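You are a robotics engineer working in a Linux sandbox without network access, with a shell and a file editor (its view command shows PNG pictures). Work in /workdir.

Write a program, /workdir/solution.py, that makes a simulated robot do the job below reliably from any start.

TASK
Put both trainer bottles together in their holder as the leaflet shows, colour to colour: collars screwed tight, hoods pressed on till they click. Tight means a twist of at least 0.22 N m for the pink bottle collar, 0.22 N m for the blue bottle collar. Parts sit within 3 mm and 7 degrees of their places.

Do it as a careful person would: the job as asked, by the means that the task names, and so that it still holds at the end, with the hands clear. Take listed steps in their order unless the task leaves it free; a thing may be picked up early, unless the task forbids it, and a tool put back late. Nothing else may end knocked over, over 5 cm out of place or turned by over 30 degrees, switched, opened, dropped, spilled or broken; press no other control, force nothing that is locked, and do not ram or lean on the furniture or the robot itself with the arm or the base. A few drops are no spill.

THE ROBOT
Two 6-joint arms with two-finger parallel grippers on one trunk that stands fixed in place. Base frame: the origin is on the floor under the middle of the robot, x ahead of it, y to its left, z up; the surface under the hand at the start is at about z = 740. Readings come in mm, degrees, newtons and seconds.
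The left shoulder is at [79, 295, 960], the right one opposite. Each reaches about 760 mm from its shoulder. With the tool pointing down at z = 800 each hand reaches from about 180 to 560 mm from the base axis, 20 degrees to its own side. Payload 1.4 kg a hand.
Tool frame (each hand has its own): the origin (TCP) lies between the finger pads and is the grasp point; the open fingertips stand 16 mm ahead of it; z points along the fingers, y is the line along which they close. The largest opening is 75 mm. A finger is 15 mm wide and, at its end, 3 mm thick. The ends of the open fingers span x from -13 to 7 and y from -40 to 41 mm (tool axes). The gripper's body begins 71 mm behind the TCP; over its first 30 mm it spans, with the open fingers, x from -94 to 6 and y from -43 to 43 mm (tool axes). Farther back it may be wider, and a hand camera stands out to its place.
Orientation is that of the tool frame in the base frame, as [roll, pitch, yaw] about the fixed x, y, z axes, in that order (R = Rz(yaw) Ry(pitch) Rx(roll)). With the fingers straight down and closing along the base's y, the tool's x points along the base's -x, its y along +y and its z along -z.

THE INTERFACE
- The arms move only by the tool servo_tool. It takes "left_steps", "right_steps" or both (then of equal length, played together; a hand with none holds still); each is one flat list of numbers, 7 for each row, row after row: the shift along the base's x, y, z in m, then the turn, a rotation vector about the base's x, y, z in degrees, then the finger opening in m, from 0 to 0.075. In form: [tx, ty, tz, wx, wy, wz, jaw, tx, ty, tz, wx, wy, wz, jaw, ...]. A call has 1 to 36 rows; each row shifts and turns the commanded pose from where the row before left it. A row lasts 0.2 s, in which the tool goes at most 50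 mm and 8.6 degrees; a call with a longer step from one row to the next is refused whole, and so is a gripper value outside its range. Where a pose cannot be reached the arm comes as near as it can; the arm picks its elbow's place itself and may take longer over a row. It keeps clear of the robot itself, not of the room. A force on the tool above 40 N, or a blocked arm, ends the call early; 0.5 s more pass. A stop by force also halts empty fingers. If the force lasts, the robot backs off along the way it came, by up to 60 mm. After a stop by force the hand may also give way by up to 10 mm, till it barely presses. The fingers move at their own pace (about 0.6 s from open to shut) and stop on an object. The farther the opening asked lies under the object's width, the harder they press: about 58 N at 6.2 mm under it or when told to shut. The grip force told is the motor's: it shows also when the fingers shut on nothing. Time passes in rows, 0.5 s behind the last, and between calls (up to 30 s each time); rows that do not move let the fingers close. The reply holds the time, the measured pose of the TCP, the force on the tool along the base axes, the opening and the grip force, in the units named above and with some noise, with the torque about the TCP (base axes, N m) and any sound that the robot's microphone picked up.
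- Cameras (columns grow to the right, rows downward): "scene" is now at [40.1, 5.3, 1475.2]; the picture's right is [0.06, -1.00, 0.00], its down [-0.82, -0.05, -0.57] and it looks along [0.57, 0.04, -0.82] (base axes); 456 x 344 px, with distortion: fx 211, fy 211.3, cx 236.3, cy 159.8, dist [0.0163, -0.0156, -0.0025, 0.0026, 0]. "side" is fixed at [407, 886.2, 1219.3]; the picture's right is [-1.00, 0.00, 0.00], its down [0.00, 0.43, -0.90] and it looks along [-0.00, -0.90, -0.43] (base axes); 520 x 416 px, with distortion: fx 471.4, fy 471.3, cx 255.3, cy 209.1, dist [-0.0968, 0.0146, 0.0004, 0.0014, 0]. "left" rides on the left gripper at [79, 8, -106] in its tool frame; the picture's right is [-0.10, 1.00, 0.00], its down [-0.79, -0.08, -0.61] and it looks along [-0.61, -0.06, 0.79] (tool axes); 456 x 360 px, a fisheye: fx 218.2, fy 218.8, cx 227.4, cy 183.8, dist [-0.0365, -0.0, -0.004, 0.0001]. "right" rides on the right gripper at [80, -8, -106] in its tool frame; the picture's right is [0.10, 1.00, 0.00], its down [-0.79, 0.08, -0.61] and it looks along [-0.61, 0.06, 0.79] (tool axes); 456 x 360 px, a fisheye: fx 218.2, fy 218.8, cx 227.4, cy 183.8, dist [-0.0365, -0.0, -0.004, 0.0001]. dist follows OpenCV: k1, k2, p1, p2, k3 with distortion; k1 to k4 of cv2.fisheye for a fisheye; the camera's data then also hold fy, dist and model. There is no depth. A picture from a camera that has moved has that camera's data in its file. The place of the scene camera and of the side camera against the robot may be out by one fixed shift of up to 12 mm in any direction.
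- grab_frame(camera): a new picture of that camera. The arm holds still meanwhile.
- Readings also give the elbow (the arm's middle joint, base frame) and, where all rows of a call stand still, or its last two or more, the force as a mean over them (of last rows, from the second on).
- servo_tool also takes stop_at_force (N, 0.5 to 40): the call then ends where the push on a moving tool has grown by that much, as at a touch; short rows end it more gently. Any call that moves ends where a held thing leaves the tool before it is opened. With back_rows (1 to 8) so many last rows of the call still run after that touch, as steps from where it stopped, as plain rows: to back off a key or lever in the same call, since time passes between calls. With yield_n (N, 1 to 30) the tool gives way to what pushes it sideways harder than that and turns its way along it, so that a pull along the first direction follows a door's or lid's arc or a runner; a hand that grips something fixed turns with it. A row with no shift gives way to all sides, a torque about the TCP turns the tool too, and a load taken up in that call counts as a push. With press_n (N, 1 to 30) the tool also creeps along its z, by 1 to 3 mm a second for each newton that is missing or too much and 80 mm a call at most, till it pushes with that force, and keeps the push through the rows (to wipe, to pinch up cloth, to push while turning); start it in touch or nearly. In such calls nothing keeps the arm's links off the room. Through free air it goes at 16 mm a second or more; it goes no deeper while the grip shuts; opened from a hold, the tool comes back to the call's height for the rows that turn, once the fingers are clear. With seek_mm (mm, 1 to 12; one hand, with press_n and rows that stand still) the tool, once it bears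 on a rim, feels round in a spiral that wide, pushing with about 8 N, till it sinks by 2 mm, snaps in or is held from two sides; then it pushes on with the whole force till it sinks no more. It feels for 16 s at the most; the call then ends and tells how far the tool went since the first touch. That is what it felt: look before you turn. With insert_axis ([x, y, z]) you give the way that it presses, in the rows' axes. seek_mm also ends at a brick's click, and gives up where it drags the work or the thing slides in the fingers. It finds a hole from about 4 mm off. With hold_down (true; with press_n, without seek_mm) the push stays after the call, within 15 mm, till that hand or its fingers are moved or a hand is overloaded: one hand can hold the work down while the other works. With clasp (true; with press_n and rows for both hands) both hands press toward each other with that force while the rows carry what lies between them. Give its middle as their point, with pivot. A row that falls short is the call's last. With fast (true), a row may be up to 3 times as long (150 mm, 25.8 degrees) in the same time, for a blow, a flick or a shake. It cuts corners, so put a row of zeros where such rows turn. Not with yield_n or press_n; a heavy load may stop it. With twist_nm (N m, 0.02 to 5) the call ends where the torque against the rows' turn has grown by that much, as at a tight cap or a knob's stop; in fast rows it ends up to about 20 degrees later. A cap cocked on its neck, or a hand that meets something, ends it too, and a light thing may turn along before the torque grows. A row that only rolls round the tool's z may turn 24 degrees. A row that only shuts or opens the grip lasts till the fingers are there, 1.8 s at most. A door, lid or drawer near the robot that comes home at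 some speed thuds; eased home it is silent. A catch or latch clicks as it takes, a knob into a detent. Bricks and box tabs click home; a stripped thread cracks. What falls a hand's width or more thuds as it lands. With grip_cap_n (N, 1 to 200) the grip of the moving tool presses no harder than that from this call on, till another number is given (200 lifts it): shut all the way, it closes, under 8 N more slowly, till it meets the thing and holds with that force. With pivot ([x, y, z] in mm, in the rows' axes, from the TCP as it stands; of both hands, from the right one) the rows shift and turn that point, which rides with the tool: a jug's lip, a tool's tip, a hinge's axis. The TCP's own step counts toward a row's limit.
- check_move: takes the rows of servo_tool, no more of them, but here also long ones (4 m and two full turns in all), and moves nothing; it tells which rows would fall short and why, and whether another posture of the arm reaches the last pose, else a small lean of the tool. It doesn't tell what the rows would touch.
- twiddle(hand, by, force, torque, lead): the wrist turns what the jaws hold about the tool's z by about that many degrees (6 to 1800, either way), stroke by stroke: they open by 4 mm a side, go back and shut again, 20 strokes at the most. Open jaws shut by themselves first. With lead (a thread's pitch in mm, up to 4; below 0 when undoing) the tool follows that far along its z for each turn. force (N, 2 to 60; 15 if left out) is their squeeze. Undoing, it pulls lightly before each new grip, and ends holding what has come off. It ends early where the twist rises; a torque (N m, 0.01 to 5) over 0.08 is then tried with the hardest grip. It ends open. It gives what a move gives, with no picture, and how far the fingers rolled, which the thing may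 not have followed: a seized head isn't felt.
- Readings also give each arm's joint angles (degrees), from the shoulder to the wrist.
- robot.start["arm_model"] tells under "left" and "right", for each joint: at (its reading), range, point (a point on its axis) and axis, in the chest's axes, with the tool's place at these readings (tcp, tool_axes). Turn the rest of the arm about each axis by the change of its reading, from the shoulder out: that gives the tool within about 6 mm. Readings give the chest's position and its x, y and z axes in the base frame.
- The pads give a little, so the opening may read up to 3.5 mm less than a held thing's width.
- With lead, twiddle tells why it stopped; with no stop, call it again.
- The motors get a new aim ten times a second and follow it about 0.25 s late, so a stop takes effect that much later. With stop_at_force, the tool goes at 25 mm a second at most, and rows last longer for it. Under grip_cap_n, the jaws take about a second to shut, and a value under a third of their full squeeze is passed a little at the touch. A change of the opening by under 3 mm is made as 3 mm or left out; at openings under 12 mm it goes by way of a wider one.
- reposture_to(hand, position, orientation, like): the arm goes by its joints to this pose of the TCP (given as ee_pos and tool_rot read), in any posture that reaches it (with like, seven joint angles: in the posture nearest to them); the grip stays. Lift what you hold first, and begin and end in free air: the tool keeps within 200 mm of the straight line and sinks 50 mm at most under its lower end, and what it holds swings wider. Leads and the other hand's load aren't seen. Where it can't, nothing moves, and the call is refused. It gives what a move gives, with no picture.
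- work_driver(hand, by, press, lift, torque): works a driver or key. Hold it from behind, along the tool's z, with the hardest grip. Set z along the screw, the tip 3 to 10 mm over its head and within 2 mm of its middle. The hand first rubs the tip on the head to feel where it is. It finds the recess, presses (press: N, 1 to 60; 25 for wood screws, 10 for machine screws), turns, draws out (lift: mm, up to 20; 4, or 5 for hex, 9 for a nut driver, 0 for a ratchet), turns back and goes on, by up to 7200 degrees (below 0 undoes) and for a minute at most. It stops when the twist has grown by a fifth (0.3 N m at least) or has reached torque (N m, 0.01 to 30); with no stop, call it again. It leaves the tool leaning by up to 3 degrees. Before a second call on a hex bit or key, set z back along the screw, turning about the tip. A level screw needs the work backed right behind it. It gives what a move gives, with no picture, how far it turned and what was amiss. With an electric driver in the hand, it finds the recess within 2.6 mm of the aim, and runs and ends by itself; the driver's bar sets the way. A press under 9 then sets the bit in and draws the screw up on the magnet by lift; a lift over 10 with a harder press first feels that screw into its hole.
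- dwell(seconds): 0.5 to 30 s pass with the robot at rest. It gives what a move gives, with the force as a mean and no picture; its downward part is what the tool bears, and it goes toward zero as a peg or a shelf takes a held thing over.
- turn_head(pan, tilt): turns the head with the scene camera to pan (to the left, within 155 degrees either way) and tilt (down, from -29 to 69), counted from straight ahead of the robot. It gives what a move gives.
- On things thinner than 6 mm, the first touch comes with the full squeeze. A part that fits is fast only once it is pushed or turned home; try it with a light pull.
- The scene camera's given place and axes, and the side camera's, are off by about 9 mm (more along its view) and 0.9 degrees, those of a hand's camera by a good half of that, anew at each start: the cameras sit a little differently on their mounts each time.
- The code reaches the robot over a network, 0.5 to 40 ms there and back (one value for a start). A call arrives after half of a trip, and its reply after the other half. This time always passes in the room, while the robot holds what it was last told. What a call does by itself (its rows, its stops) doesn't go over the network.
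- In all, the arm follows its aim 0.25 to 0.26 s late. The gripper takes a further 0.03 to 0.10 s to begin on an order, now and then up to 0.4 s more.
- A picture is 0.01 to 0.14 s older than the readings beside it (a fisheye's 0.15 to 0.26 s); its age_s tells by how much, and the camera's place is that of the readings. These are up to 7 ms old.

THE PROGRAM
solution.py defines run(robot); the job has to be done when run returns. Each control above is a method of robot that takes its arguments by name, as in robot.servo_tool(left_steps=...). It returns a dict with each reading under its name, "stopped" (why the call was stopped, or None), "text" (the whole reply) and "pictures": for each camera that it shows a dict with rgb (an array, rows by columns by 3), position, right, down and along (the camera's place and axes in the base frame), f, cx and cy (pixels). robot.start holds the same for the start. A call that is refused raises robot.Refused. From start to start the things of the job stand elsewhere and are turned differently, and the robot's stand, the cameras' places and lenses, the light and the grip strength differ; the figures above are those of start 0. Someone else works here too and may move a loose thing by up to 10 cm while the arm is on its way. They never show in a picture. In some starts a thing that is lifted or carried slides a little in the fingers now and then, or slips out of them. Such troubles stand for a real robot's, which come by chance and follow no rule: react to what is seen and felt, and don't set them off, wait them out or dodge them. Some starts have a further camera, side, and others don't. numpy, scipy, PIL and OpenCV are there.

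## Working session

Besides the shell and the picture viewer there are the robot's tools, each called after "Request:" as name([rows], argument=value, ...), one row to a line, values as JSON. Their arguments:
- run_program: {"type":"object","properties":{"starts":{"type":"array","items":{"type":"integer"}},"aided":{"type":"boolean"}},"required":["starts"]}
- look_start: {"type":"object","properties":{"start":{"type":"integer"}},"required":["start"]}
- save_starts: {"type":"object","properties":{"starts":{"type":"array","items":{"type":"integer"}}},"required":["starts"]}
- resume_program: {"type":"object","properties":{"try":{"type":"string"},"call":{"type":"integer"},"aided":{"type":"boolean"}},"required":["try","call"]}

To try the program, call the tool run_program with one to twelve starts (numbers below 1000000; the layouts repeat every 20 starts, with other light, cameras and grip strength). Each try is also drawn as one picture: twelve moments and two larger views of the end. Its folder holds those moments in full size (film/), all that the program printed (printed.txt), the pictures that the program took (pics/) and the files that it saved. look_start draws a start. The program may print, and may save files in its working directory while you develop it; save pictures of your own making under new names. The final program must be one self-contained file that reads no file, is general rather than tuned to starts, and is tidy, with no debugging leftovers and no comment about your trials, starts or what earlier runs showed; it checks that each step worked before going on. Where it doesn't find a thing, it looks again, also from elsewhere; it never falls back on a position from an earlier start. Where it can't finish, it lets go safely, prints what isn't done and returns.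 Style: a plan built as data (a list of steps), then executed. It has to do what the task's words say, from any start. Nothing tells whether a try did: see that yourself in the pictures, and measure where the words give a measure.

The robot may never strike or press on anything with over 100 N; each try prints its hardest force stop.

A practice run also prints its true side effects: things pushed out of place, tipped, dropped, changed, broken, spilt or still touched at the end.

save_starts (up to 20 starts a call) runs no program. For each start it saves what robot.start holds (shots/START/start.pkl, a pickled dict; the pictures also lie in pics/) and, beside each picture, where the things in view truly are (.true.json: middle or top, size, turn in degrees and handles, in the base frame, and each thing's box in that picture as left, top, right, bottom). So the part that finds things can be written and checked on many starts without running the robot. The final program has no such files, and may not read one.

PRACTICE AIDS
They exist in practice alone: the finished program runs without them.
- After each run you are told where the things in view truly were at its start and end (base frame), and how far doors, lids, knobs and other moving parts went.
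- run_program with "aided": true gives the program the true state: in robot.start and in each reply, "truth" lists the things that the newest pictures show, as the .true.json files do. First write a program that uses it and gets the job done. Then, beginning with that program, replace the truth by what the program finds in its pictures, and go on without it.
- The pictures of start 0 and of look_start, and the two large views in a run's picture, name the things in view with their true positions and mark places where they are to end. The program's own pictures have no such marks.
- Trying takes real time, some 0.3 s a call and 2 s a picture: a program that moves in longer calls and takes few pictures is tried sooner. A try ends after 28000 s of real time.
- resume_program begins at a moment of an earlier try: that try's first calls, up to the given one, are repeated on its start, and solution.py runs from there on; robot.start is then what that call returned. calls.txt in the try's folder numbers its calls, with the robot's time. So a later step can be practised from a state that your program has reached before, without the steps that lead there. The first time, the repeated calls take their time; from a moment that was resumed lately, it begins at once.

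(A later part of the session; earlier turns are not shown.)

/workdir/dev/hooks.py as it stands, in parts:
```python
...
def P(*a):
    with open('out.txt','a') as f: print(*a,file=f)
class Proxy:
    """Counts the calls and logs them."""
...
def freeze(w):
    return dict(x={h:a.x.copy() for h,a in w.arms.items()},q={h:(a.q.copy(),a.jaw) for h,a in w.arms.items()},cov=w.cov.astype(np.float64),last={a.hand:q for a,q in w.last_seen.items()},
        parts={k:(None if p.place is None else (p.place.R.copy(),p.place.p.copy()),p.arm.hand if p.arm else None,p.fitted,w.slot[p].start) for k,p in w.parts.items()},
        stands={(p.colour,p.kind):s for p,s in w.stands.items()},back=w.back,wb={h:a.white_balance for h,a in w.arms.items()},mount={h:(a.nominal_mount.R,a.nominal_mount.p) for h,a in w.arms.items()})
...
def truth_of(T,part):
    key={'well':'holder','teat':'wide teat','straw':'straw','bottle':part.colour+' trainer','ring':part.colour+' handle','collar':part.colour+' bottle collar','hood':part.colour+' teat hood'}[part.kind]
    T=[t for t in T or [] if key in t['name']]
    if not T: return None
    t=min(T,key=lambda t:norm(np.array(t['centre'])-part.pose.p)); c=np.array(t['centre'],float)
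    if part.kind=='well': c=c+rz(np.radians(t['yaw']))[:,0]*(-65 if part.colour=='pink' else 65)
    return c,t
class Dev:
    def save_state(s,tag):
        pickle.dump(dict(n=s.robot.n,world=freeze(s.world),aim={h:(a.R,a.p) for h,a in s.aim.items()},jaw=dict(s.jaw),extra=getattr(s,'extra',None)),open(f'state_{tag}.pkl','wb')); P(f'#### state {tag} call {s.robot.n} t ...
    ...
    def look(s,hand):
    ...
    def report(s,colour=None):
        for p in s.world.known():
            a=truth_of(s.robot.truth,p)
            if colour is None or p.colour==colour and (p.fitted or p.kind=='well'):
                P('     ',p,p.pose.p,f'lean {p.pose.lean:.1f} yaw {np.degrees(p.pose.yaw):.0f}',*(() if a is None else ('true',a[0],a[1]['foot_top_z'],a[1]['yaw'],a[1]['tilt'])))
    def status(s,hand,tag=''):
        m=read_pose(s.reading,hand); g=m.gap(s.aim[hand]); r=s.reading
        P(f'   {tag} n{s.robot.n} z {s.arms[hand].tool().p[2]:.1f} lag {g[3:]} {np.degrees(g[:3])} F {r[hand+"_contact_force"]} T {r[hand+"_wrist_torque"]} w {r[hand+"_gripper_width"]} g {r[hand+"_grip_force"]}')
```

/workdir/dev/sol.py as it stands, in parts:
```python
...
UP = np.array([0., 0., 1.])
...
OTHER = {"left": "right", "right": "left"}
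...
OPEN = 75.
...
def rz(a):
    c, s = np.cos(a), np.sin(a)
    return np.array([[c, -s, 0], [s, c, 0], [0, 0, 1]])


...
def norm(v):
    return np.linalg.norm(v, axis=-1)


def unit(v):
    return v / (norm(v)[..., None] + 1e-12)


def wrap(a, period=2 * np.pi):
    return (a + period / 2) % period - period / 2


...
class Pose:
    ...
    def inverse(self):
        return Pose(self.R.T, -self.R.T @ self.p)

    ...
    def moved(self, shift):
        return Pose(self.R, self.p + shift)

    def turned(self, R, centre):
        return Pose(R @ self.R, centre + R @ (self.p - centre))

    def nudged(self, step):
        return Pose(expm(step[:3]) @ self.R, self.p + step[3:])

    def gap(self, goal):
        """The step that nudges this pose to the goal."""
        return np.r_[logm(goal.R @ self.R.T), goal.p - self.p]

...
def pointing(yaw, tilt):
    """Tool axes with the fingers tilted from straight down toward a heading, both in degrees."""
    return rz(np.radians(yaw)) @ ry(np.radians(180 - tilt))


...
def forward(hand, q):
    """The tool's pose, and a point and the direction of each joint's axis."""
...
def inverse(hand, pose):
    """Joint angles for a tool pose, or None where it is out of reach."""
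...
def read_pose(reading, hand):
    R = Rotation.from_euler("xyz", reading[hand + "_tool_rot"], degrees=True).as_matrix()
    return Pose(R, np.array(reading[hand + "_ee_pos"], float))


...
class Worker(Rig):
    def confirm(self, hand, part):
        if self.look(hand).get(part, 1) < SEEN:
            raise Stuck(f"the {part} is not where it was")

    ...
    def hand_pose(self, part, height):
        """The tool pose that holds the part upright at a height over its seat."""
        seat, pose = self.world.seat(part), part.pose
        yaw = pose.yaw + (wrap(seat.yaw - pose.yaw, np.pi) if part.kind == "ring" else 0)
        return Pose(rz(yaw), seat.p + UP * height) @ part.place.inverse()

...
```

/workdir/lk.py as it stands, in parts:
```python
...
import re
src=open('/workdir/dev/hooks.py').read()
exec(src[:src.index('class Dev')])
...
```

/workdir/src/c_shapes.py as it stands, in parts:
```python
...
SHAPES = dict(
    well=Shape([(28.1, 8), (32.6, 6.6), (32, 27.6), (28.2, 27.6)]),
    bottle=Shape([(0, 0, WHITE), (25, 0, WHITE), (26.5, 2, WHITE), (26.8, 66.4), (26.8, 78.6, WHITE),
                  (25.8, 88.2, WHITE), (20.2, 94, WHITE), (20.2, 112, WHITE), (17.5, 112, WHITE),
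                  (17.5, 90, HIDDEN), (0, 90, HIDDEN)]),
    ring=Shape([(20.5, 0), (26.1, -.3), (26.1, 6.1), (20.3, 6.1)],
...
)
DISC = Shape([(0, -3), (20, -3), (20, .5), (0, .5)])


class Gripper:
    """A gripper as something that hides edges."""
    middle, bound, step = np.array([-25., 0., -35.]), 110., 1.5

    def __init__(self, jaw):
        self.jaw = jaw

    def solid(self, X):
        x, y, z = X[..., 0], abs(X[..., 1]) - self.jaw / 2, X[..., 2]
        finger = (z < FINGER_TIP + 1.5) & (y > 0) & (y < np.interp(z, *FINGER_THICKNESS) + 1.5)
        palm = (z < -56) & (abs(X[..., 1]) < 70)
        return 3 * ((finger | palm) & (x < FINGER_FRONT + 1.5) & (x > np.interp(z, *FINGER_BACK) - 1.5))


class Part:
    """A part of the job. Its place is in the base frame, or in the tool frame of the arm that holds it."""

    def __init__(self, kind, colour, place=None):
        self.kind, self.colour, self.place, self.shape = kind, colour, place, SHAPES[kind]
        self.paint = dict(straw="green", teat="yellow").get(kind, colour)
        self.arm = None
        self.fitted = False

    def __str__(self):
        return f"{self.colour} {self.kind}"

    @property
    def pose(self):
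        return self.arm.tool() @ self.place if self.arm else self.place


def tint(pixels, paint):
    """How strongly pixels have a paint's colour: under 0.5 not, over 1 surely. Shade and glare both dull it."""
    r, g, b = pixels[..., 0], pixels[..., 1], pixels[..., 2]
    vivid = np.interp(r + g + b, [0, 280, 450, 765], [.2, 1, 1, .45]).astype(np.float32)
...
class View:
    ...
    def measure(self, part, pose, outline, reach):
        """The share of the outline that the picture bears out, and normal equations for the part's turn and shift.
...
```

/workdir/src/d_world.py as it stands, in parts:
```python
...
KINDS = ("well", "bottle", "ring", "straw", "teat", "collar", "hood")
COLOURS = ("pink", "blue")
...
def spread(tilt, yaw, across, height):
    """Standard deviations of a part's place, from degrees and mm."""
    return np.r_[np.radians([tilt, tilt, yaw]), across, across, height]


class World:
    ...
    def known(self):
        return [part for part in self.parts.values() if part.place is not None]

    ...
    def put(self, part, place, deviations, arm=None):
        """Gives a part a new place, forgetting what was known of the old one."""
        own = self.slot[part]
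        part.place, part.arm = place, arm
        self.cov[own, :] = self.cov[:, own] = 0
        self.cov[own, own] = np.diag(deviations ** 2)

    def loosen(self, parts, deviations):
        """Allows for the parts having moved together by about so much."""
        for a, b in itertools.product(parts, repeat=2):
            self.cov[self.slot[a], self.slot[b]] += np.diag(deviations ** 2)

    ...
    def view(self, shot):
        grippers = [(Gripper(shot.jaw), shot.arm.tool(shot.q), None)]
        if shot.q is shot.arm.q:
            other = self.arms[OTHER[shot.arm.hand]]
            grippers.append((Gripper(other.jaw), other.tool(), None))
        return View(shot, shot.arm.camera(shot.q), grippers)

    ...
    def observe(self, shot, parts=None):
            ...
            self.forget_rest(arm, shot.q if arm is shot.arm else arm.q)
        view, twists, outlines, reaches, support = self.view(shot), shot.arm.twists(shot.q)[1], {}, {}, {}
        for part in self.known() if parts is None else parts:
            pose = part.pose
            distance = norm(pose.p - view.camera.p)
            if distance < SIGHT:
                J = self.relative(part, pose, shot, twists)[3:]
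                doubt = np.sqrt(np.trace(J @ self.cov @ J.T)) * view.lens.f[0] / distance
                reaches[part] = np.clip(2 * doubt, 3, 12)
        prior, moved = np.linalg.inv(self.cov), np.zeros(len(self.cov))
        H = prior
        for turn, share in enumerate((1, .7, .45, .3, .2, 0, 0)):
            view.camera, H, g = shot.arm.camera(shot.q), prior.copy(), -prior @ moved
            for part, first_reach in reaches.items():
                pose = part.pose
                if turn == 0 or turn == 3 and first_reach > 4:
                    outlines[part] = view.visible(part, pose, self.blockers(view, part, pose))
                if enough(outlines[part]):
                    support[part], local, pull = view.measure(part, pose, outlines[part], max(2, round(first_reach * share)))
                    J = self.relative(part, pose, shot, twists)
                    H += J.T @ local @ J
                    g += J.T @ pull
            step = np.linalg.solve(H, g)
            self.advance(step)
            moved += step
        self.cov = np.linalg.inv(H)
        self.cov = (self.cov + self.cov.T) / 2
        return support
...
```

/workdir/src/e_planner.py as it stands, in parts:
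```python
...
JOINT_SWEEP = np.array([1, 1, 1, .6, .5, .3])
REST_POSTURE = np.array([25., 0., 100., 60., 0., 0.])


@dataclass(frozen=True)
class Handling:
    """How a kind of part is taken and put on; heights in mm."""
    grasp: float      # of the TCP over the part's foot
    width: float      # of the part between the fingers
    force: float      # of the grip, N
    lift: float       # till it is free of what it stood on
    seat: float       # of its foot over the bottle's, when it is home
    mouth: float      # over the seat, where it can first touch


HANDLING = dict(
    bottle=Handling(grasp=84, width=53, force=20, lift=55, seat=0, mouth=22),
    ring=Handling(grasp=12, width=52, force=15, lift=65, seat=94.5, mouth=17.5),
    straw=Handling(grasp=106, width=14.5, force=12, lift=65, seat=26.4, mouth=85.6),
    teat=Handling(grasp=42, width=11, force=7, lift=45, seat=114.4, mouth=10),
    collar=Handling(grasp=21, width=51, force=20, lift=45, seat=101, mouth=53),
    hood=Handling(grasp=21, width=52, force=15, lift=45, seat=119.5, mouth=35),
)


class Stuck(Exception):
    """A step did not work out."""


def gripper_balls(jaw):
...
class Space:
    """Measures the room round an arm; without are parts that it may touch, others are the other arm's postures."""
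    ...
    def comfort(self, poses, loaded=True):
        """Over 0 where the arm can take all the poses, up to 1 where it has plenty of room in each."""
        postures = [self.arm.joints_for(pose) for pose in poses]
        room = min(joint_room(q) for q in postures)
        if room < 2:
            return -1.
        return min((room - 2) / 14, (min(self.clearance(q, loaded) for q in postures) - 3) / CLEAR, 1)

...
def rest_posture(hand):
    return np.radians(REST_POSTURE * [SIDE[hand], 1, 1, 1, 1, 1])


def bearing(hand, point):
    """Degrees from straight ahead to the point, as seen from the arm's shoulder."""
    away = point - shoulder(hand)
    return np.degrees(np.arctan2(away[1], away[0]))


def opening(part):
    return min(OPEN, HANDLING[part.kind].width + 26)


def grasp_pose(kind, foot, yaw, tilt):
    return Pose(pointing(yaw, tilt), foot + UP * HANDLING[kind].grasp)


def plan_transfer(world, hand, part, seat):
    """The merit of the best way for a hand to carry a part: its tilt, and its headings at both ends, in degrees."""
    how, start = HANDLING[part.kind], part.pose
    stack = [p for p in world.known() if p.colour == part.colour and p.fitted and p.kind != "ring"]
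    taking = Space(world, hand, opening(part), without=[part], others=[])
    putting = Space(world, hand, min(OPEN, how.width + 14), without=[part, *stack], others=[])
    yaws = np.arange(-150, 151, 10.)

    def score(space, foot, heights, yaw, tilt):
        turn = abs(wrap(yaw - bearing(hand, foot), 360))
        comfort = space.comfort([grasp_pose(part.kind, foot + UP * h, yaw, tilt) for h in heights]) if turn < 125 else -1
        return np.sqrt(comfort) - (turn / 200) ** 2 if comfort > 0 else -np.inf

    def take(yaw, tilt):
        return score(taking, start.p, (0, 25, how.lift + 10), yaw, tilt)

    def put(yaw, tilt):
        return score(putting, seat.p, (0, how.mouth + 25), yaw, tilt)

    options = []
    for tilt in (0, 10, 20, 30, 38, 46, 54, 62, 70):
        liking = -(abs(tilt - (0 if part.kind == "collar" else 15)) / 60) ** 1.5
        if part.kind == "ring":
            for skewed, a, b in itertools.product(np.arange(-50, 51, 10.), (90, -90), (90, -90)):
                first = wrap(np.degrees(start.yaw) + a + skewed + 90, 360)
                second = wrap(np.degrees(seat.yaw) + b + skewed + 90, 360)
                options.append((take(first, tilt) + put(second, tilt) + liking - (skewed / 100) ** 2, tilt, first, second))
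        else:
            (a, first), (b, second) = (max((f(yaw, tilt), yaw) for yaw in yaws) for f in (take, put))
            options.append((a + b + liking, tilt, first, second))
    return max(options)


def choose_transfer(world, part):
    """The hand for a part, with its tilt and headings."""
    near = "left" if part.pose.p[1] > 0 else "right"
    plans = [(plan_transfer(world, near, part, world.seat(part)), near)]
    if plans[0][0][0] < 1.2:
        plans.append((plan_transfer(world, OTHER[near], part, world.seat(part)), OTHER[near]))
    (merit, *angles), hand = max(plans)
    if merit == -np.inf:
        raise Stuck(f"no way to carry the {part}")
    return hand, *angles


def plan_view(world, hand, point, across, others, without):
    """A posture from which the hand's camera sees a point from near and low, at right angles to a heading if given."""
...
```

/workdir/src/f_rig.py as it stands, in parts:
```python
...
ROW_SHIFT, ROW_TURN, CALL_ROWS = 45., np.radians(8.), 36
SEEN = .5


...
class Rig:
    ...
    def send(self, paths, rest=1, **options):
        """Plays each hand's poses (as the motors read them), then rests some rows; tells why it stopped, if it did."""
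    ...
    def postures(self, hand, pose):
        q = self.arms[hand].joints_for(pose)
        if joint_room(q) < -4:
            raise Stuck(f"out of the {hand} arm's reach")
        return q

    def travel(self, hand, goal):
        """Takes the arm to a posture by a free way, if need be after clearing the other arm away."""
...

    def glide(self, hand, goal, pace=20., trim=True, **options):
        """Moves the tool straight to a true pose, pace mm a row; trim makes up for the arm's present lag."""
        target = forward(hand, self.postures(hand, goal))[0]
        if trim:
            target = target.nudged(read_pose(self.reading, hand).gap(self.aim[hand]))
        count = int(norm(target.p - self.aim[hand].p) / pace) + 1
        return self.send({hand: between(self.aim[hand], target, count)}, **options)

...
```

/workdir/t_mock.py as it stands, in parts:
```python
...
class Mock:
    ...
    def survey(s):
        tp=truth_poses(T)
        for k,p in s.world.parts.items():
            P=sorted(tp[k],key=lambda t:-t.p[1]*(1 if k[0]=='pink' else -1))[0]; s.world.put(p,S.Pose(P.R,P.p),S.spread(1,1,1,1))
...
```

```bash
cd /workdir && python3 - <<'E'
def sub(f,*pairs):
    s=open(f).read()
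    for a,b in pairs:
        assert s.count(a)==1,(f,a,s.count(a))
        s=s.replace(a,b)
    open(f,'w').write(s)
open('ed.py','w').write('''def sub(f,*pairs):
    s=open(f).read()
    for a,b in pairs:
        assert s.count(a)==1,(f,a,s.count(a))
        s=s.replace(a,b)
    open(f,'w').write(s)
def span(f,a,b,new):
    s=open(f).read(); i=s.index(a); j=s.index(b,i) if b else len(s)
    open(f,'w').write(s[:i]+new+s[j:])
''')
from ed import *
span('src/e_planner.py','@dataclass(frozen=True)\nclass Handling','class Stuck','''@dataclass(frozen=True)
class Handling:
    """How a kind of part is taken and put on; heights in mm."""
    grasp: float      # of the pinch over the part's foot
    width: float      # of the part between the fingers
    force: float      # of the grip, N
    lift: float       # till it is free of what it stood on
    seat: float       # of its foot over the bottle's, when it is home
    clear: float      # over the seat, where it is free to move sideways
    mouth: float      # over the seat, where it has to be in line
    drop: float       # over the seat, where it is let go
    rim: float        # over the seat, of what it has to meet


HANDLING = dict(
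    bottle=Handling(grasp=74, width=53, force=20, lift=55, seat=0, clear=20, mouth=20, drop=2, rim=20),
    ring=Handling(grasp=3, width=52, force=15, lift=65, seat=90, clear=22, mouth=22, drop=5, rim=22),
    straw=Handling(grasp=96.5, width=14.5, force=12, lift=65, seat=26.6, clear=86, mouth=2, drop=1, rim=86),
    teat=Handling(grasp=32, width=11, force=7, lift=45, seat=114.6, clear=10, mouth=6, drop=1, rim=8),
    collar=Handling(grasp=11, width=51.5, force=20, lift=45, seat=96.5, clear=58, mouth=21, drop=0, rim=20),
    hood=Handling(grasp=11, width=51.5, force=15, lift=45, seat=115.2, clear=39, mouth=7, drop=0, rim=8),
)


''')
sub('src/e_planner.py',('''    return Pose(pointing(yaw, tilt), foot + UP * HANDLING[kind].grasp)''','''    R = pointing(yaw, tilt)
    return Pose(R, foot + UP * HANDLING[kind].grasp - R @ PINCH)'''),
('''REST_POSTURE = np''','''PINCH = np.array([1.5, 0., 10.5])
REST_POSTURE = np'''),
('''    stack = [p for p in world.known() if p.colour == part.colour and p.fitted and p.kind != "ring"]
    taking = Space(world, hand, opening(part), without=[part], others=[])
    putting = Space(world, hand, min(OPEN, how.width + 14), without=[part, *stack], others=[])
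''','''    taking, putting = Space(world, hand, opening(part), without=[part], others=[]), seat_space(world, hand, part)
'''),
('(0, how.mouth + 25), yaw, tilt)','(0, how.clear + 20), yaw, tilt)'),
('''        liking = -(abs(tilt - (0 if part.kind == "collar" else 15)) / 60) ** 1.5
''','''        liking = -(abs(tilt - (0 if part.kind in ("collar", "hood") else 15)) / 60) ** 1.5
        if part.kind == "collar":
            yaws = widest_stroke(putting, seat.p, tilt)
            liking += min(len(yaws), 16) / 16 if len(yaws) > 4 else -np.inf
'''),
('''            (a, first), (b, second) = (max((f(yaw, tilt), yaw) for yaw in yaws) for f in (take, put))
''','''            a, first = max((take(yaw, tilt), yaw) for yaw in HEADINGS)
            b, second = max(((put(yaw, tilt), yaw) for yaw in yaws), default=(-np.inf, 0))
'''),
('''    yaws = np.arange(-150, 151, 10.)
''','''    yaws = HEADINGS
'''),
('''PINCH = np''','''HEADINGS = np.arange(-150, 151, 10.)
PINCH = np'''),
('''def plan_transfer(''','''def seat_space(world, hand, part):
    """The room for a hand that works on a part at its seat."""
    stack = [p for p in world.known() if p.colour == part.colour and p.fitted and p.kind != "ring"]
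    return Space(world, hand, min(OPEN, HANDLING[part.kind].width + 14), without=[part, *stack], others=[])


def widest_stroke(space, foot, tilt):
    """The headings, clockwise, of the longest turn that a hand can give a collar."""
    def free(yaw):
        return space.comfort([grasp_pose("collar", foot + UP * height, yaw, tilt) for height in (0, 14)]) > .1

    yaws = round(bearing(space.arm.hand, foot), -1) + np.arange(120, -121, -10.)
    return max((list(run) for ok, run in itertools.groupby(yaws, free) if ok), key=len, default=[])


def plan_transfer('''),
('plans[0][0][0] < 1.2:','plans[0][0][0] < 1.2 + (part.kind == "collar"):'))
sub('src/f_rig.py',('''    def glide(self, hand, goal, pace=20., trim=True, **options):
        """Moves the tool straight to a true pose, pace mm a row; trim makes up for the arm's present lag."""
        target = forward(hand, self.postures(hand, goal))[0]
        if trim:
            target = target.nudged(read_pose(self.reading, hand).gap(self.aim[hand]))
''','''    def glide(self, hand, goal, pace=20., **options):
        """Moves the tool straight to a true pose, pace mm a row. On a short way the arm's present lag will last."""
        here, target = read_pose(self.reading, hand), forward(hand, self.postures(hand, goal))[0]
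        target = target.nudged(here.gap(self.aim[hand]) * .85 * np.exp(-norm(target.p - here.p) / 30))
'''),('SEEN = .5\n',''))
sub('src/c_shapes.py',('''class Gripper:''','''class Squeezed:
    """A soft shape, narrowed to a share of its width along a direction."""

    def __init__(self, shape, direction, share):
        self.shape, self.squeeze = shape, np.eye(3) - (1 - share) * np.outer(direction, direction)
        self.relax = np.linalg.inv(self.squeeze)

    def __getattr__(self, name):
        return getattr(self.shape, name)

    def solid(self, X):
        return self.shape.solid(X @ self.relax)

    def outline(self, eye, step):
        X, N, kind = self.shape.outline(eye @ self.relax, step)
        return X @ self.squeeze, unit(N @ self.relax), kind


class Gripper:'''),
('''        self.kind, self.colour, self.place, self.shape = kind, colour, place, SHAPES[kind]
''','''        self.kind, self.colour, self.place = kind, colour, place
'''),
('''    @property
    def pose(self):''','''    @property
    def shape(self):
        if self.arm and self.kind in SOFT:
            return Squeezed(SHAPES[self.kind], self.place.R[1], np.clip((self.arm.jaw + .6) / SOFT[self.kind], .5, 1))
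        return SHAPES[self.kind]

    @property
    def pose(self):'''),
('''DISC = Shape''','''SOFT = dict(teat=11.2)
DISC = Shape'''))
sub('src/d_world.py',('''                reaches[part] = np.clip(2 * doubt, 3, 12)
''','''                reaches[part] = np.clip(2 * doubt, 3, 12), np.clip(1.8 * view.lens.f[0] / distance, 2, 4)
'''),('''            for part, first_reach in reaches.items():''','''            for part, (first_reach, last_reach) in reaches.items():'''),
('''                    support[part], local, pull = view.measure(part, pose, outlines[part], max(2, round(first_reach * share)))
''','''                    reach = round(max(last_reach, first_reach * share))
                    support[part], local, pull = view.measure(part, pose, outlines[part], reach)
'''))
E
cat > src/g_skills.py <<'E'
# ---------------------------------------------------------------- the job

SURE, SEEN = .65, .35
IN_GRIP = np.r_[np.radians([1., 2., 1.5]), 1.3, .6, 1.3]


class Worker(Rig):
    def confirm(self, hand, part):
        if self.look(hand).get(part, 1) < SEEN:
            raise Stuck(f"the {part} is not where it was")

    def watch(self, hands, part):
        """The best support for a part in the hands' pictures, or None where they don't show it."""
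        return max((seen[part] for seen in map(self.look, hands) if part in seen), default=None)

    def offset(self, part):
        return part.pose.p - self.world.seat(part).p

    def grip(self, hand, part):
        how = HANDLING[part.kind]
        self.fingers(hand, how.width - 3 if part.kind == "teat" else 0, how.force)

    def take(self, hand, part, yaw, tilt):
        how, world, arm = HANDLING[part.kind], self.world, self.arms[hand]

        def grasp(height):
            return grasp_pose(part.kind, part.pose.p + UP * height, yaw, tilt)

        world.loosen([part], spread(0, 2, 2, 0))
        self.confirm(hand, part)
        self.glide(hand, grasp(min(how.lift - 15, part.shape.top - how.grasp + 14)))
        self.confirm(hand, part)
        self.glide(hand, grasp(0), pace=10)
        self.confirm(hand, part)
        for _ in range(2):
            if norm(arm.tool().p - grasp(0).p) > 1.2:
                self.glide(hand, grasp(0))
        self.grip(hand, part)
        place = arm.tool().inverse() @ part.pose
        place.p[1] = 0
        world.put(part, place, IN_GRIP, arm)
        self.glide(hand, arm.tool().moved(UP * (how.lift + 10)), pace=12)
        self.confirm(hand, part)

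    def hand_pose(self, part, height):
        """The tool pose that holds the part upright at a height over its seat."""
        seat, pose = self.world.seat(part), part.pose
        yaw = pose.yaw + (wrap(seat.yaw - pose.yaw, np.pi) if part.kind == "ring" else 0)
        return Pose(rz(yaw), seat.p + UP * height) @ part.place.inverse()

    def line_up(self, hands, part, height):
        for _ in range(4):
            self.glide(hands[0], self.hand_pose(part, height), pace=10)
            self.watch(hands, part)
            if norm(self.offset(part)[:2]) < .7 and part.pose.lean < 1.5:
                return

    def lower(self, hand, part, height):
        """Lowers the part to a height over its seat, or till it bears on something; tells how high it is."""
        self.glide(hand, self.hand_pose(part, height), pace=5, stop_at_force=6, rest=2)
        return self.offset(part)[2]

    def put_on(self, hands, part):
        how, hand = HANDLING[part.kind], hands[0]
        self.world.loosen([part], IN_GRIP)
        self.watch(hands, part)
        if how.clear > how.mouth + 10:
            self.glide(hand, self.hand_pose(part, how.clear + 5), pace=10)
            self.watch(hands, part)
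        self.glide(hand, self.hand_pose(part, how.mouth + 12), pace=10)
        self.watch(hands, part)
        for _ in range(4):
            self.line_up(hands, part, how.mouth + 4)
            self.hover(hand, part)
            if self.lower(hand, part, how.drop) < max(how.mouth - 6, 4):
                return
            self.watch(hands, part)
        raise Stuck(f"the {part} does not go on")

    def let_go(self, hand, part):
        arm, how = self.arms[hand], HANDLING[part.kind]
        pose = part.pose
        self.fingers(hand, min(OPEN, arm.jaw + 15))
        self.world.put(part, pose.moved(-UP * self.offset(part)[2]), spread(2, 3, 1.5, 2))
        part.fitted = True
        self.glide(hand, arm.tool().moved(UP * (part.shape.top - how.grasp + 25)), pace=15)

    def fit(self, part):
        world, how = self.world, HANDLING[part.kind]
        hand, tilt, take_yaw, put_yaw = choose_transfer(world, part)
        self.jaw[hand] = opening(part)
        self.travel(hand, self.postures(hand, grasp_pose(part.kind, part.pose.p + UP * (how.lift + 10), take_yaw, tilt)))
        seat = world.seat(part)
        visits = [self.postures(hand, grasp_pose(part.kind, seat.p + UP * h, put_yaw, tilt)) for h in (0, how.clear + 20)]
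        stroke = widest_stroke(seat_space(world, hand, part), seat.p, tilt) if part.kind == "collar" else []
        visits += [self.postures(hand, grasp_pose(part.kind, seat.p, yaw, tilt)) for yaw in stroke[::3] + stroke[-1:]]
        stack = [p for p in world.known() if p.colour == part.colour and (p.fitted or p.kind == "well")]
        post = plan_view(world, OTHER[hand], seat.p + UP * how.rim, put_yaw, visits + [self.arms[hand].q], stack)
        self.jaw[OTHER[hand]] = OPEN
        self.travel(OTHER[hand], rest_posture(OTHER[hand]) if post is None else post)
        self.look(OTHER[hand])
        self.take(hand, part, take_yaw, tilt)
        self.travel(hand, visits[1])
        hands = [hand, OTHER[hand]]
        self.put_on(hands, part)
        self.finish(hands, part, stroke, tilt)
E
cat > dev/x1.py <<'E'
class X(Dev,Worker):
    def fingers(s,hand,jaw,force=None):
        Worker.fingers(s,hand,jaw,force); s.status(hand,'fingers')
    def hover(s,hand,part): s.extra=hand; s.save_state(f'hover_{part.colour}_{part.kind}')
    def lower(s,hand,part,h):
        s.status(hand,'before'); z=Worker.lower(s,hand,part,h); s.status(hand,f'lowered {s.offset(part)}'); return z
    def yaws(s,c):
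        out=''
        for k in ('well','bottle','ring','straw','teat','collar','hood'):
            p=s.world.parts[c,k]; a=truth_of(s.robot.truth,p)
            if a and (p.fitted or p.arm or k=='well'): out+=f" {k[:2]} {a[0]} y{a[1]['yaw']:.0f} t{a[1]['tilt']}"
        P('     T',out)
    def stroke(s,hand,part,last,tilt,depth):
        arm=s.arms[hand]; tool=arm.tool(); centre=s.world.seat(part).p; yaw=np.degrees(np.arctan2(-tool.R[0,1],tool.R[1,1]))
        turn=wrap(yaw-last-150,360)+150; n=max(1,int(turn/7.5))
        start=tool.moved((centre-part.pose.p)*[1,1,0])
        path=[forward(hand,s.postures(hand,start.turned(rz(-np.radians(turn*k/n)),centre).moved(-UP*(depth+3*turn*k/n/360))))[0] for k in range(n+1)]
        for i in range(0,n+1,8):
            st=s.send({hand:path[i:i+8]},twist_nm=.3,rest=0); s.status(hand,f'turn {turn*min(n,i+7)/n:.0f} off {s.offset(part)}')
            if st: break
        return st
    def screw(s,hands,part,stroke,tilt):
        hand=hands[0]; arm=s.arms[hand]; stroke=stroke[max(0,(len(stroke)-19)//2):][:19]; P('stroke',stroke[0],stroke[-1],tilt)
        for k in range(7):
            st=s.stroke(hand,part,stroke[-1],tilt,2.5); s.look(hands[1]); s.yaws(part.colour)
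            pose=part.pose; s.fingers(hand,66); s.world.put(part,pose,spread(1,1,1,1.5)); part.fitted=True
            s.look(hands[1]); s.yaws(part.colour)
            if st or k==6: break
            tool=arm.tool(); yaw=np.degrees(np.arctan2(-tool.R[0,1],tool.R[1,1])); yaw=wrap(yaw-stroke[-1],360)+stroke[-1]
            s.send({hand:[forward(hand,s.postures(hand,grasp_pose('collar',part.pose.p,y,tilt)))[0] for y in np.linspace(yaw,stroke[0],int(abs(stroke[0]-yaw)/7.5)+2)]})
            s.look(hand); s.glide(hand,grasp_pose('collar',part.pose.p,stroke[0],tilt)); s.fingers(hand,0,30)
            s.world.put(part,arm.tool().inverse()@part.pose,IN_GRIP,arm)
        s.glide(hand,arm.tool().moved(UP*65),pace=15)
    def press(s,hands,part):
        hand=hands[0]; arm=s.arms[hand]; s.fingers(hand,0,30)
        for k in range(7):
            st=s.send({hand:[s.aim[hand].moved(-UP*2.5)]},rest=2); s.status(hand,f'press off {s.offset(part)}'); s.look(hands[1]); s.yaws(part.colour)
            if st or s.reading[hand+'_contact_force'][2]>30: break
        s.glide(hand,arm.tool()); s.let_go(hand,part)
    def finish(s,hands,part,stroke,tilt):
        s.watch(hands,part); s.extra=(hands,stroke,tilt); s.save_state(f'down_{part.colour}_{part.kind}'); s.yaws(part.colour)
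        if part.kind=='collar': s.screw(hands,part,stroke,tilt)
        elif part.kind=='hood': s.press(hands,part)
        else: s.let_go(hands[0],part)
        s.watch(hands,part); s.report(part.colour)
def run(robot):
    s=X(Proxy(robot))
    try:
        s.survey(); s.report(); s.save_state('survey')
        for kind in KINDS[1:]:
            for c in COLOURS:
                P('=====',c,kind,choose_transfer(s.world,s.world.parts[c,kind])); s.fit(s.world.parts[c,kind]); s.save_state(f'done_{c}_{kind}')
    except Exception: P(traceback.format_exc())
E
python3 - <<'E'
from ed import *
span('dev/hooks.py','class X(Dev','', '') if 'class X(Dev' in open('dev/hooks.py').read() else None
E
python3 build.py dev/hooks.py dev/x1.py; for n in 0 2; do python3 t_mock.py $n & done; wait;  for n in 16 8; do python3 t_mock.py $n & done; wait; grep -h "=====\|^stroke" /tmp/mock2/out.txt /tmp/mock16/out.txt | sed 's/np.float64//g'
```

```text
0 t 445 cpu 16 12 
2 t 427 cpu 18 12 
16 t 457 cpu 16 12 
8 t 459 cpu 18 12 
===== pink bottle ('left', 38, (-10.0), (-40.0))
===== blue bottle ('right', 38, (10.0), (40.0))
===== pink ring ('left', 38, (-60.0), (-48.0))
===== blue ring ('right', 38, (57.0), (71.99999999999997))
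===== pink straw ('left', 46, (10.0), (-40.0))
===== blue straw ('right', 46, (-10.0), (40.0))
===== pink teat ('left', 38, (-10.0), (-40.0))
===== blue teat ('right', 38, (10.0), (40.0))
===== pink collar ('right', 38, (50.0), (40.0))
stroke 90.0 30.0 38
===== blue collar ('left', 38, (-50.0), (-30.0))
stroke -10.0 -100.0 38
===== pink hood ('left', 46, (0.0), (-40.0))
===== blue hood ('right', 38, (0.0), (40.0))
===== pink bottle ('left', 20, (-10.0), (-30.0))
===== blue bottle ('right', 38, (20.0), (40.0))
===== pink ring ('left', 20, (70.0), (-17.0))
===== blue ring ('right', 38, (-70.0), (23.0))
===== pink straw ('left', 20, (20.0), (-30.0))
===== blue straw ('right', 46, (0.0), (40.0))
===== pink teat ('left', 20, (0.0), (-30.0))
===== blue teat ('right', 46, (10.0), (40.0))
===== pink collar ('left', 10, (-10.0), (-30.0))
stroke 60.0 -120.0 10
===== blue collar ('left', 30, (-50.0), (-30.0))
stroke -10.0 -70.0 30
===== pink hood ('left', 10, (10.0), (-30.0))
===== blue hood ('right', 46, (10.0), (40.0))
```

Request:
run_program(starts=[44,47,42,56,50,53], aided=true)

```text
start 44: the program ran to its end; ended at 667 s after 655 calls; force stops 1, the hardest at 42 N; side effects: none; picture: runs/008_start44/film.png
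truly, at the start (base frame, mm): twin bottle holder middle [300.0, 43.0, 754.0], turned 2.0 degrees; pink trainer bottle middle [414.0, 301.0, 800.0], turned -83.0 degrees; pink handle ring middle [387.0, 419.0, 777.0], turned -83.0 degrees; vent straw middle [303.0, 452.0, 793.0], turned -83.0 degrees; wide teat middle [333.0, 339.0, 764.0], turned -83.0 degrees; blue trainer bottle middle [418.0, -167.0, 800.0], turned -89.0 degrees; blue handle ring middle [407.0, -287.0, 777.0], turned -89.0 degrees; vent straw middle [328.0, -331.0, 793.0], turned -89.0 degrees; wide teat middle [342.0, -215.0, 764.0], turned -89.0 degrees; pink bottle collar middle [280.0, 282.0, 756.0], turned -83.0 degrees; pink teat hood middle [265.0, 384.0, 766.0], turned -83.0 degrees; blue bottle collar middle [282.0, -166.0, 756.0], turned -89.0 degrees; blue teat hood middle [282.0, -269.0, 766.0], turned -89.0 degrees; cream bottle tray middle [351.0, -243.0, 773.0], turned -89.0 degrees; white bottle tray middle [338.0, 368.0, 773.0], turned -83.0 degrees; trainer bottle leaflet middle [611.0, 55.0, 873.0], turned -84.0 degrees
truly, at the end (base frame, mm): twin bottle holder middle [300.0, 43.0, 754.0], turned 2.0 degrees; pink trainer bottle middle [235.0, 41.0, 804.0], turned 120.0 degrees; pink handle ring middle [235.0, 42.0, 812.0], turned 35.0 degrees; vent straw middle [235.0, 41.0, 824.0], turned 46.0 degrees; wide teat middle [235.0, 42.0, 881.0], turned 63.0 degrees; blue trainer bottle middle [365.0, 45.0, 804.0], turned -7.0 degrees; blue handle ring middle [365.0, 45.0, 812.0], turned 52.0 degrees; vent straw middle [365.0, 46.0, 824.0], turned 18.0 degrees; wide teat middle [365.0, 46.0, 881.0], turned -6.0 degrees; pink bottle collar middle [235.0, 41.0, 858.0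], turned 51.0 degrees; pink teat hood middle [235.0, 41.0, 886.0], turned 174.0 degrees; blue bottle collar middle [365.0, 45.0, 857.0], turned 173.0 degrees; blue teat hood middle [365.0, 45.0, 886.0], turned -101.0 degrees; trainer bottle leaflet middle [611.0, 55.0, 873.0], turned -84.0 degrees; white bottle tray middle [338.0, 368.0, 773.0], turned -83.0 degrees; cream bottle tray middle [351.0, -241.0, 773.0], turned -89.0 degrees

start 47: the program ran to its end; ended at 60 s after 54 calls; force stops 0; side effects: none; picture: runs/008_start47/film.png
truly, at the start (base frame, mm): twin bottle holder middle [320.0, 25.0, 754.0], turned 151.0 degrees; pink trainer bottle middle [513.0, 332.0, 796.0], turned 28.0 degrees; pink handle ring middle [395.0, 385.0, 777.0], turned -90.0 degrees; vent straw middle [315.0, 428.0, 793.0], turned -90.0 degrees; wide teat middle [332.0, 312.0, 764.0], turned -90.0 degrees; blue trainer bottle middle [418.0, -175.0, 800.0], turned -176.0 degrees; blue handle ring middle [403.0, -281.0, 777.0], turned -84.0 degrees; vent straw middle [328.0, -332.0, 793.0], turned -84.0 degrees; wide teat middle [333.0, -215.0, 764.0], turned -84.0 degrees; pink bottle collar middle [272.0, 262.0, 756.0], turned -90.0 degrees; pink teat hood middle [270.0, 365.0, 766.0], turned -90.0 degrees; blue bottle collar middle [269.0, -171.0, 756.0], turned -84.0 degrees; blue teat hood middle [277.0, -274.0, 766.0], turned -84.0 degrees; white bottle tray middle [340.0, 340.0, 773.0], turned -90.0 degrees; trainer bottle leaflet middle [611.0, 37.0, 873.0], turned -98.0 degrees; cream bottle tray middle [344.0, -242.0, 773.0], turned -84.0 degrees
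truly, at the end (base frame, mm): twin bottle holder middle [320.0, 25.0, 754.0], turned 151.0 degrees; pink trainer bottle middle [377.0, -5.0, 804.0], turned -12.0 degrees; pink handle ring middle [395.0, 385.0, 777.0], turned -90.0 degrees; vent straw middle [315.0, 428.0, 793.0], turned -90.0 degrees; wide teat middle [332.0, 312.0, 764.0], turned -90.0 degrees; blue trainer bottle middle [418.0, -175.0, 800.0], turned -176.0 degrees; blue handle ring middle [403.0, -281.0, 777.0], turned -84.0 degrees; vent straw middle [328.0, -332.0, 793.0], turned -84.0 degrees; wide teat middle [333.0, -215.0, 764.0], turned -84.0 degrees; pink bottle collar middle [272.0, 262.0, 756.0], turned -90.0 degrees; pink teat hood middle [270.0, 365.0, 766.0], turned -90.0 degrees; blue bottle collar middle [269.0, -171.0, 756.0], turned -84.0 degrees; blue teat hood middle [277.0, -274.0, 766.0], turned -84.0 degrees; cream bottle tray middle [344.0, -242.0, 773.0], turned -84.0 degrees; trainer bottle leaflet middle [611.0, 37.0, 873.0], turned -98.0 degrees; white bottle tray middle [340.0, 340.0, 773.0], turned -90.0 degrees

start 42: the program ran to its end; ended at 231 s after 262 calls; force stops 0; side effects: pink teat is still touched; picture: runs/008_start42/film.png
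truly, at the start (base frame, mm): twin bottle holder middle [534.0, 7.0, 754.0], turned 102.0 degrees; pink trainer bottle middle [644.0, 238.0, 796.0], turned -167.0 degrees; pink handle ring middle [545.0, 335.0, 777.0], turned -90.0 degrees; vent straw middle [465.0, 378.0, 793.0], turned -90.0 degrees; wide teat middle [482.0, 262.0, 764.0], turned -90.0 degrees; blue trainer bottle middle [566.0, -202.0, 800.0], turned -93.0 degrees; blue handle ring middle [547.0, -321.0, 777.0], turned -93.0 degrees; vent straw middle [465.0, -360.0, 793.0], turned -93.0 degrees; wide teat middle [488.0, -245.0, 764.0], turned -93.0 degrees; pink bottle collar middle [422.0, 212.0, 756.0], turned -90.0 degrees; pink teat hood middle [420.0, 315.0, 766.0], turned -90.0 degrees; blue bottle collar middle [431.0, -192.0, 756.0], turned -93.0 degrees; blue teat hood middle [423.0, -294.0, 766.0], turned -93.0 degrees; white bottle tray middle [490.0, 290.0, 773.0], turned -90.0 degrees; cream bottle tray middle [494.0, -273.0, 773.0], turned -93.0 degrees
truly, at the end (base frame, mm): twin bottle holder middle [534.0, 7.0, 754.0], turned 102.0 degrees; pink trainer bottle middle [548.0, -57.0, 804.0], turned 165.0 degrees; pink handle ring middle [548.0, -56.0, 812.0], turned -77.0 degrees; vent straw middle [547.0, -57.0, 824.0], turned -146.0 degrees; wide teat middle [482.0, 260.0, 810.0], turned -90.0 degrees; blue trainer bottle middle [520.0, 70.0, 804.0], turned -65.0 degrees; blue handle ring middle [520.0, 70.0, 812.0], turned -77.0 degrees; vent straw middle [521.0, 70.0, 824.0], turned -43.0 degrees; wide teat middle [488.0, -245.0, 764.0], turned -93.0 degrees; pink bottle collar middle [422.0, 210.0, 756.0], turned -90.0 degrees; pink teat hood middle [420.0, 313.0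, 766.0], turned -90.0 degrees; blue bottle collar middle [431.0, -192.0, 756.0], turned -93.0 degrees; blue teat hood middle [423.0, -294.0, 766.0], turned -93.0 degrees; white bottle tray middle [490.0, 288.0, 773.0], turned -90.0 degrees; cream bottle tray middle [494.0, -273.0, 773.0], turned -93.0 degrees; trainer bottle leaflet middle [765.0, -35.0, 873.0], turned -93.0 degrees

start 56: the program ran to its end; ended at 448 s after 462 calls; force stops 0; side effects: none; picture: runs/008_start56/film.png
truly, at the start (base frame, mm): twin bottle holder middle [484.0, 64.0, 754.0], turned 3.0 degrees; pink trainer bottle middle [583.0, 177.0, 796.0], turned 29.0 degrees; pink handle ring middle [545.0, 385.0, 777.0], turned -90.0 degrees; vent straw middle [465.0, 428.0, 793.0], turned -90.0 degrees; wide teat middle [482.0, 312.0, 764.0], turned -90.0 degrees; blue trainer bottle middle [558.0, -145.0, 800.0], turned -90.0 degrees; blue handle ring middle [545.0, -265.0, 777.0], turned -90.0 degrees; vent straw middle [465.0, -308.0, 793.0], turned -90.0 degrees; wide teat middle [482.0, -192.0, 764.0], turned -90.0 degrees; pink bottle collar middle [422.0, 262.0, 756.0], turned -90.0 degrees; pink teat hood middle [420.0, 365.0, 766.0], turned -90.0 degrees; blue bottle collar middle [422.0, -142.0, 756.0], turned -90.0 degrees; blue teat hood middle [420.0, -245.0, 766.0], turned -90.0 degrees; cream bottle tray middle [490.0, -220.0, 773.0], turned -90.0 degrees; white bottle tray middle [490.0, 340.0, 773.0], turned -90.0 degrees
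truly, at the end (base frame, mm): twin bottle holder middle [484.0, 64.0, 754.0], turned 2.0 degrees; pink trainer bottle middle [420.0, 61.0, 804.0], turned 60.0 degrees; pink handle ring middle [419.0, 61.0, 812.0], turned -118.0 degrees; vent straw middle [420.0, 61.0, 824.0], turned -99.0 degrees; wide teat middle [420.0, 61.0, 881.0], turned -75.0 degrees; blue trainer bottle middle [548.0, 67.0, 804.0], turned -70.0 degrees; blue handle ring middle [549.0, 67.0, 812.0], turned 3.0 degrees; vent straw middle [548.0, 66.0, 824.0], turned -55.0 degrees; wide teat middle [548.0, 66.0, 881.0], turned -63.0 degrees; pink bottle collar middle [420.0, 61.0, 857.0], turned 154.0 degrees; pink teat hood middle [420.0, 366.0, 766.0], turned -90.0 degrees; blue bottle collar middle [422.0, -142.0, 756.0], turned -90.0 degrees; blue teat hood middle [420.0, -245.0, 766.0], turned -90.0 degrees; cream bottle tray middle [490.0, -220.0, 773.0], turned -90.0 degrees; trainer bottle leaflet middle [761.0, 82.0, 873.0], turned -95.0 degrees; blue toothbrush tray middle [530.0, -210.0, 469.0], turned -90.0 degrees

start 50: the program ran to its end; ended at 156 s after 147 calls; force stops 0; side effects: none; picture: runs/008_start50/film.png
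truly, at the start (base frame, mm): twin bottle holder middle [394.0, 50.0, 754.0], turned -94.0 degrees; pink trainer bottle middle [452.0, 265.0, 800.0], turned -97.0 degrees; pink handle ring middle [453.0, 386.0, 777.0], turned -97.0 degrees; vent straw middle [379.0, 438.0, 793.0], turned -97.0 degrees; wide teat middle [382.0, 320.0, 764.0], turned -97.0 degrees; blue trainer bottle middle [504.0, -40.0, 796.0], turned 10.0 degrees; blue handle ring middle [446.0, -275.0, 777.0], turned -91.0 degrees; vent straw middle [365.0, -316.0, 793.0], turned -91.0 degrees; wide teat middle [384.0, -201.0, 764.0], turned -91.0 degrees; pink bottle collar middle [317.0, 278.0, 756.0], turned -97.0 degrees; pink teat hood middle [327.0, 380.0, 766.0], turned -97.0 degrees; blue bottle collar middle [325.0, -150.0, 756.0], turned -91.0 degrees; blue teat hood middle [321.0, -253.0, 766.0], turned -91.0 degrees; white bottle tray middle [393.0, 347.0, 773.0], turned -97.0 degrees; cream bottle tray middle [392.0, -229.0, 773.0], turned -91.0 degrees; trainer bottle leaflet middle [678.0, 25.0, 873.0], turned -85.0 degrees
truly, at the end (base frame, mm): twin bottle holder middle [330.0, 84.0, 754.0], turned -92.0 degrees; pink trainer bottle middle [403.0, 119.0, 796.0], turned -125.0 degrees; pink handle ring middle [403.0, 121.0, 826.0], turned 89.0 degrees; vent straw middle [378.0, 437.0, 793.0], turned -92.0 degrees; wide teat middle [382.0, 320.0, 764.0], turned -97.0 degrees; blue trainer bottle middle [395.0, -13.0, 800.0], turned 10.0 degrees; blue handle ring middle [398.0, -13.0, 808.0], turned -93.0 degrees; vent straw middle [365.0, -316.0, 793.0], turned -91.0 degrees; wide teat middle [384.0, -201.0, 764.0], turned -91.0 degrees; pink bottle collar middle [317.0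, 277.0, 756.0], turned -97.0 degrees; pink teat hood middle [327.0, 380.0, 766.0], turned -97.0 degrees; blue bottle collar middle [325.0, -150.0, 756.0], turned -91.0 degrees; blue teat hood middle [321.0, -253.0, 766.0], turned -91.0 degrees; white bottle tray middle [393.0, 347.0, 773.0], turned -97.0 degrees; cream bottle tray middle [392.0, -229.0, 773.0], turned -91.0 degrees; trainer bottle leaflet middle [678.0, 25.0, 873.0], turned -85.0 degrees

start 53: the program ran to its end; ended at 54 s after 56 calls; force stops 0; side effects: none; picture: runs/008_start53/film.png
truly, at the start (base frame, mm): twin bottle holder middle [350.0, 109.0, 754.0], turned 169.0 degrees; pink trainer bottle middle [427.0, 229.0, 796.0], turned 8.0 degrees; pink handle ring middle [406.0, 470.0, 777.0], turned -83.0 degrees; vent straw middle [321.0, 504.0, 793.0], turned -83.0 degrees; wide teat middle [351.0, 391.0, 764.0], turned -83.0 degrees; blue trainer bottle middle [481.0, -3.0, 796.0], turned 179.0 degrees; blue handle ring middle [391.0, -216.0, 777.0], turned -91.0 degrees; vent straw middle [311.0, -258.0, 793.0], turned -91.0 degrees; wide teat middle [329.0, -142.0, 764.0], turned -91.0 degrees; pink bottle collar middle [297.0, 334.0, 756.0], turned -83.0 degrees; pink teat hood middle [284.0, 436.0, 766.0], turned -83.0 degrees; blue bottle collar middle [270.0, -91.0, 756.0], turned -91.0 degrees; blue teat hood middle [267.0, -194.0, 766.0], turned -91.0 degrees; cream bottle tray middle [337.0, -170.0, 773.0], turned -91.0 degrees; white bottle tray middle [356.0, 419.0, 773.0], turned -83.0 degrees; trainer bottle leaflet middle [626.0, 111.0, 873.0], turned -91.0 degrees
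truly, at the end (base frame, mm): twin bottle holder middle [350.0, 109.0, 754.0], turned 169.0 degrees; pink trainer bottle middle [414.0, 97.0, 804.0], turned -12.0 degrees; pink handle ring middle [406.0, 470.0, 777.0], turned -83.0 degrees; vent straw middle [321.0, 504.0, 793.0], turned -83.0 degrees; wide teat middle [351.0, 391.0, 764.0], turned -83.0 degrees; blue trainer bottle middle [481.0, -3.0, 796.0], turned 179.0 degrees; blue handle ring middle [391.0, -216.0, 777.0], turned -91.0 degrees; vent straw middle [311.0, -258.0, 793.0], turned -91.0 degrees; wide teat middle [329.0, -142.0, 764.0], turned -91.0 degrees; pink bottle collar middle [297.0, 334.0, 756.0], turned -83.0 degrees; pink teat hood middle [284.0, 436.0, 766.0], turned -83.0 degrees; blue bottle collar middle [270.0, -91.0, 756.0], turned -91.0 degrees; blue teat hood middle [267.0, -194.0, 766.0], turned -91.0 degrees; trainer bottle leaflet middle [626.0, 111.0, 873.0], turned -91.0 degrees; cream bottle tray middle [337.0, -170.0, 773.0], turned -91.0 degrees; white bottle tray middle [356.0, 419.0, 773.0], turned -83.0 degrees
```

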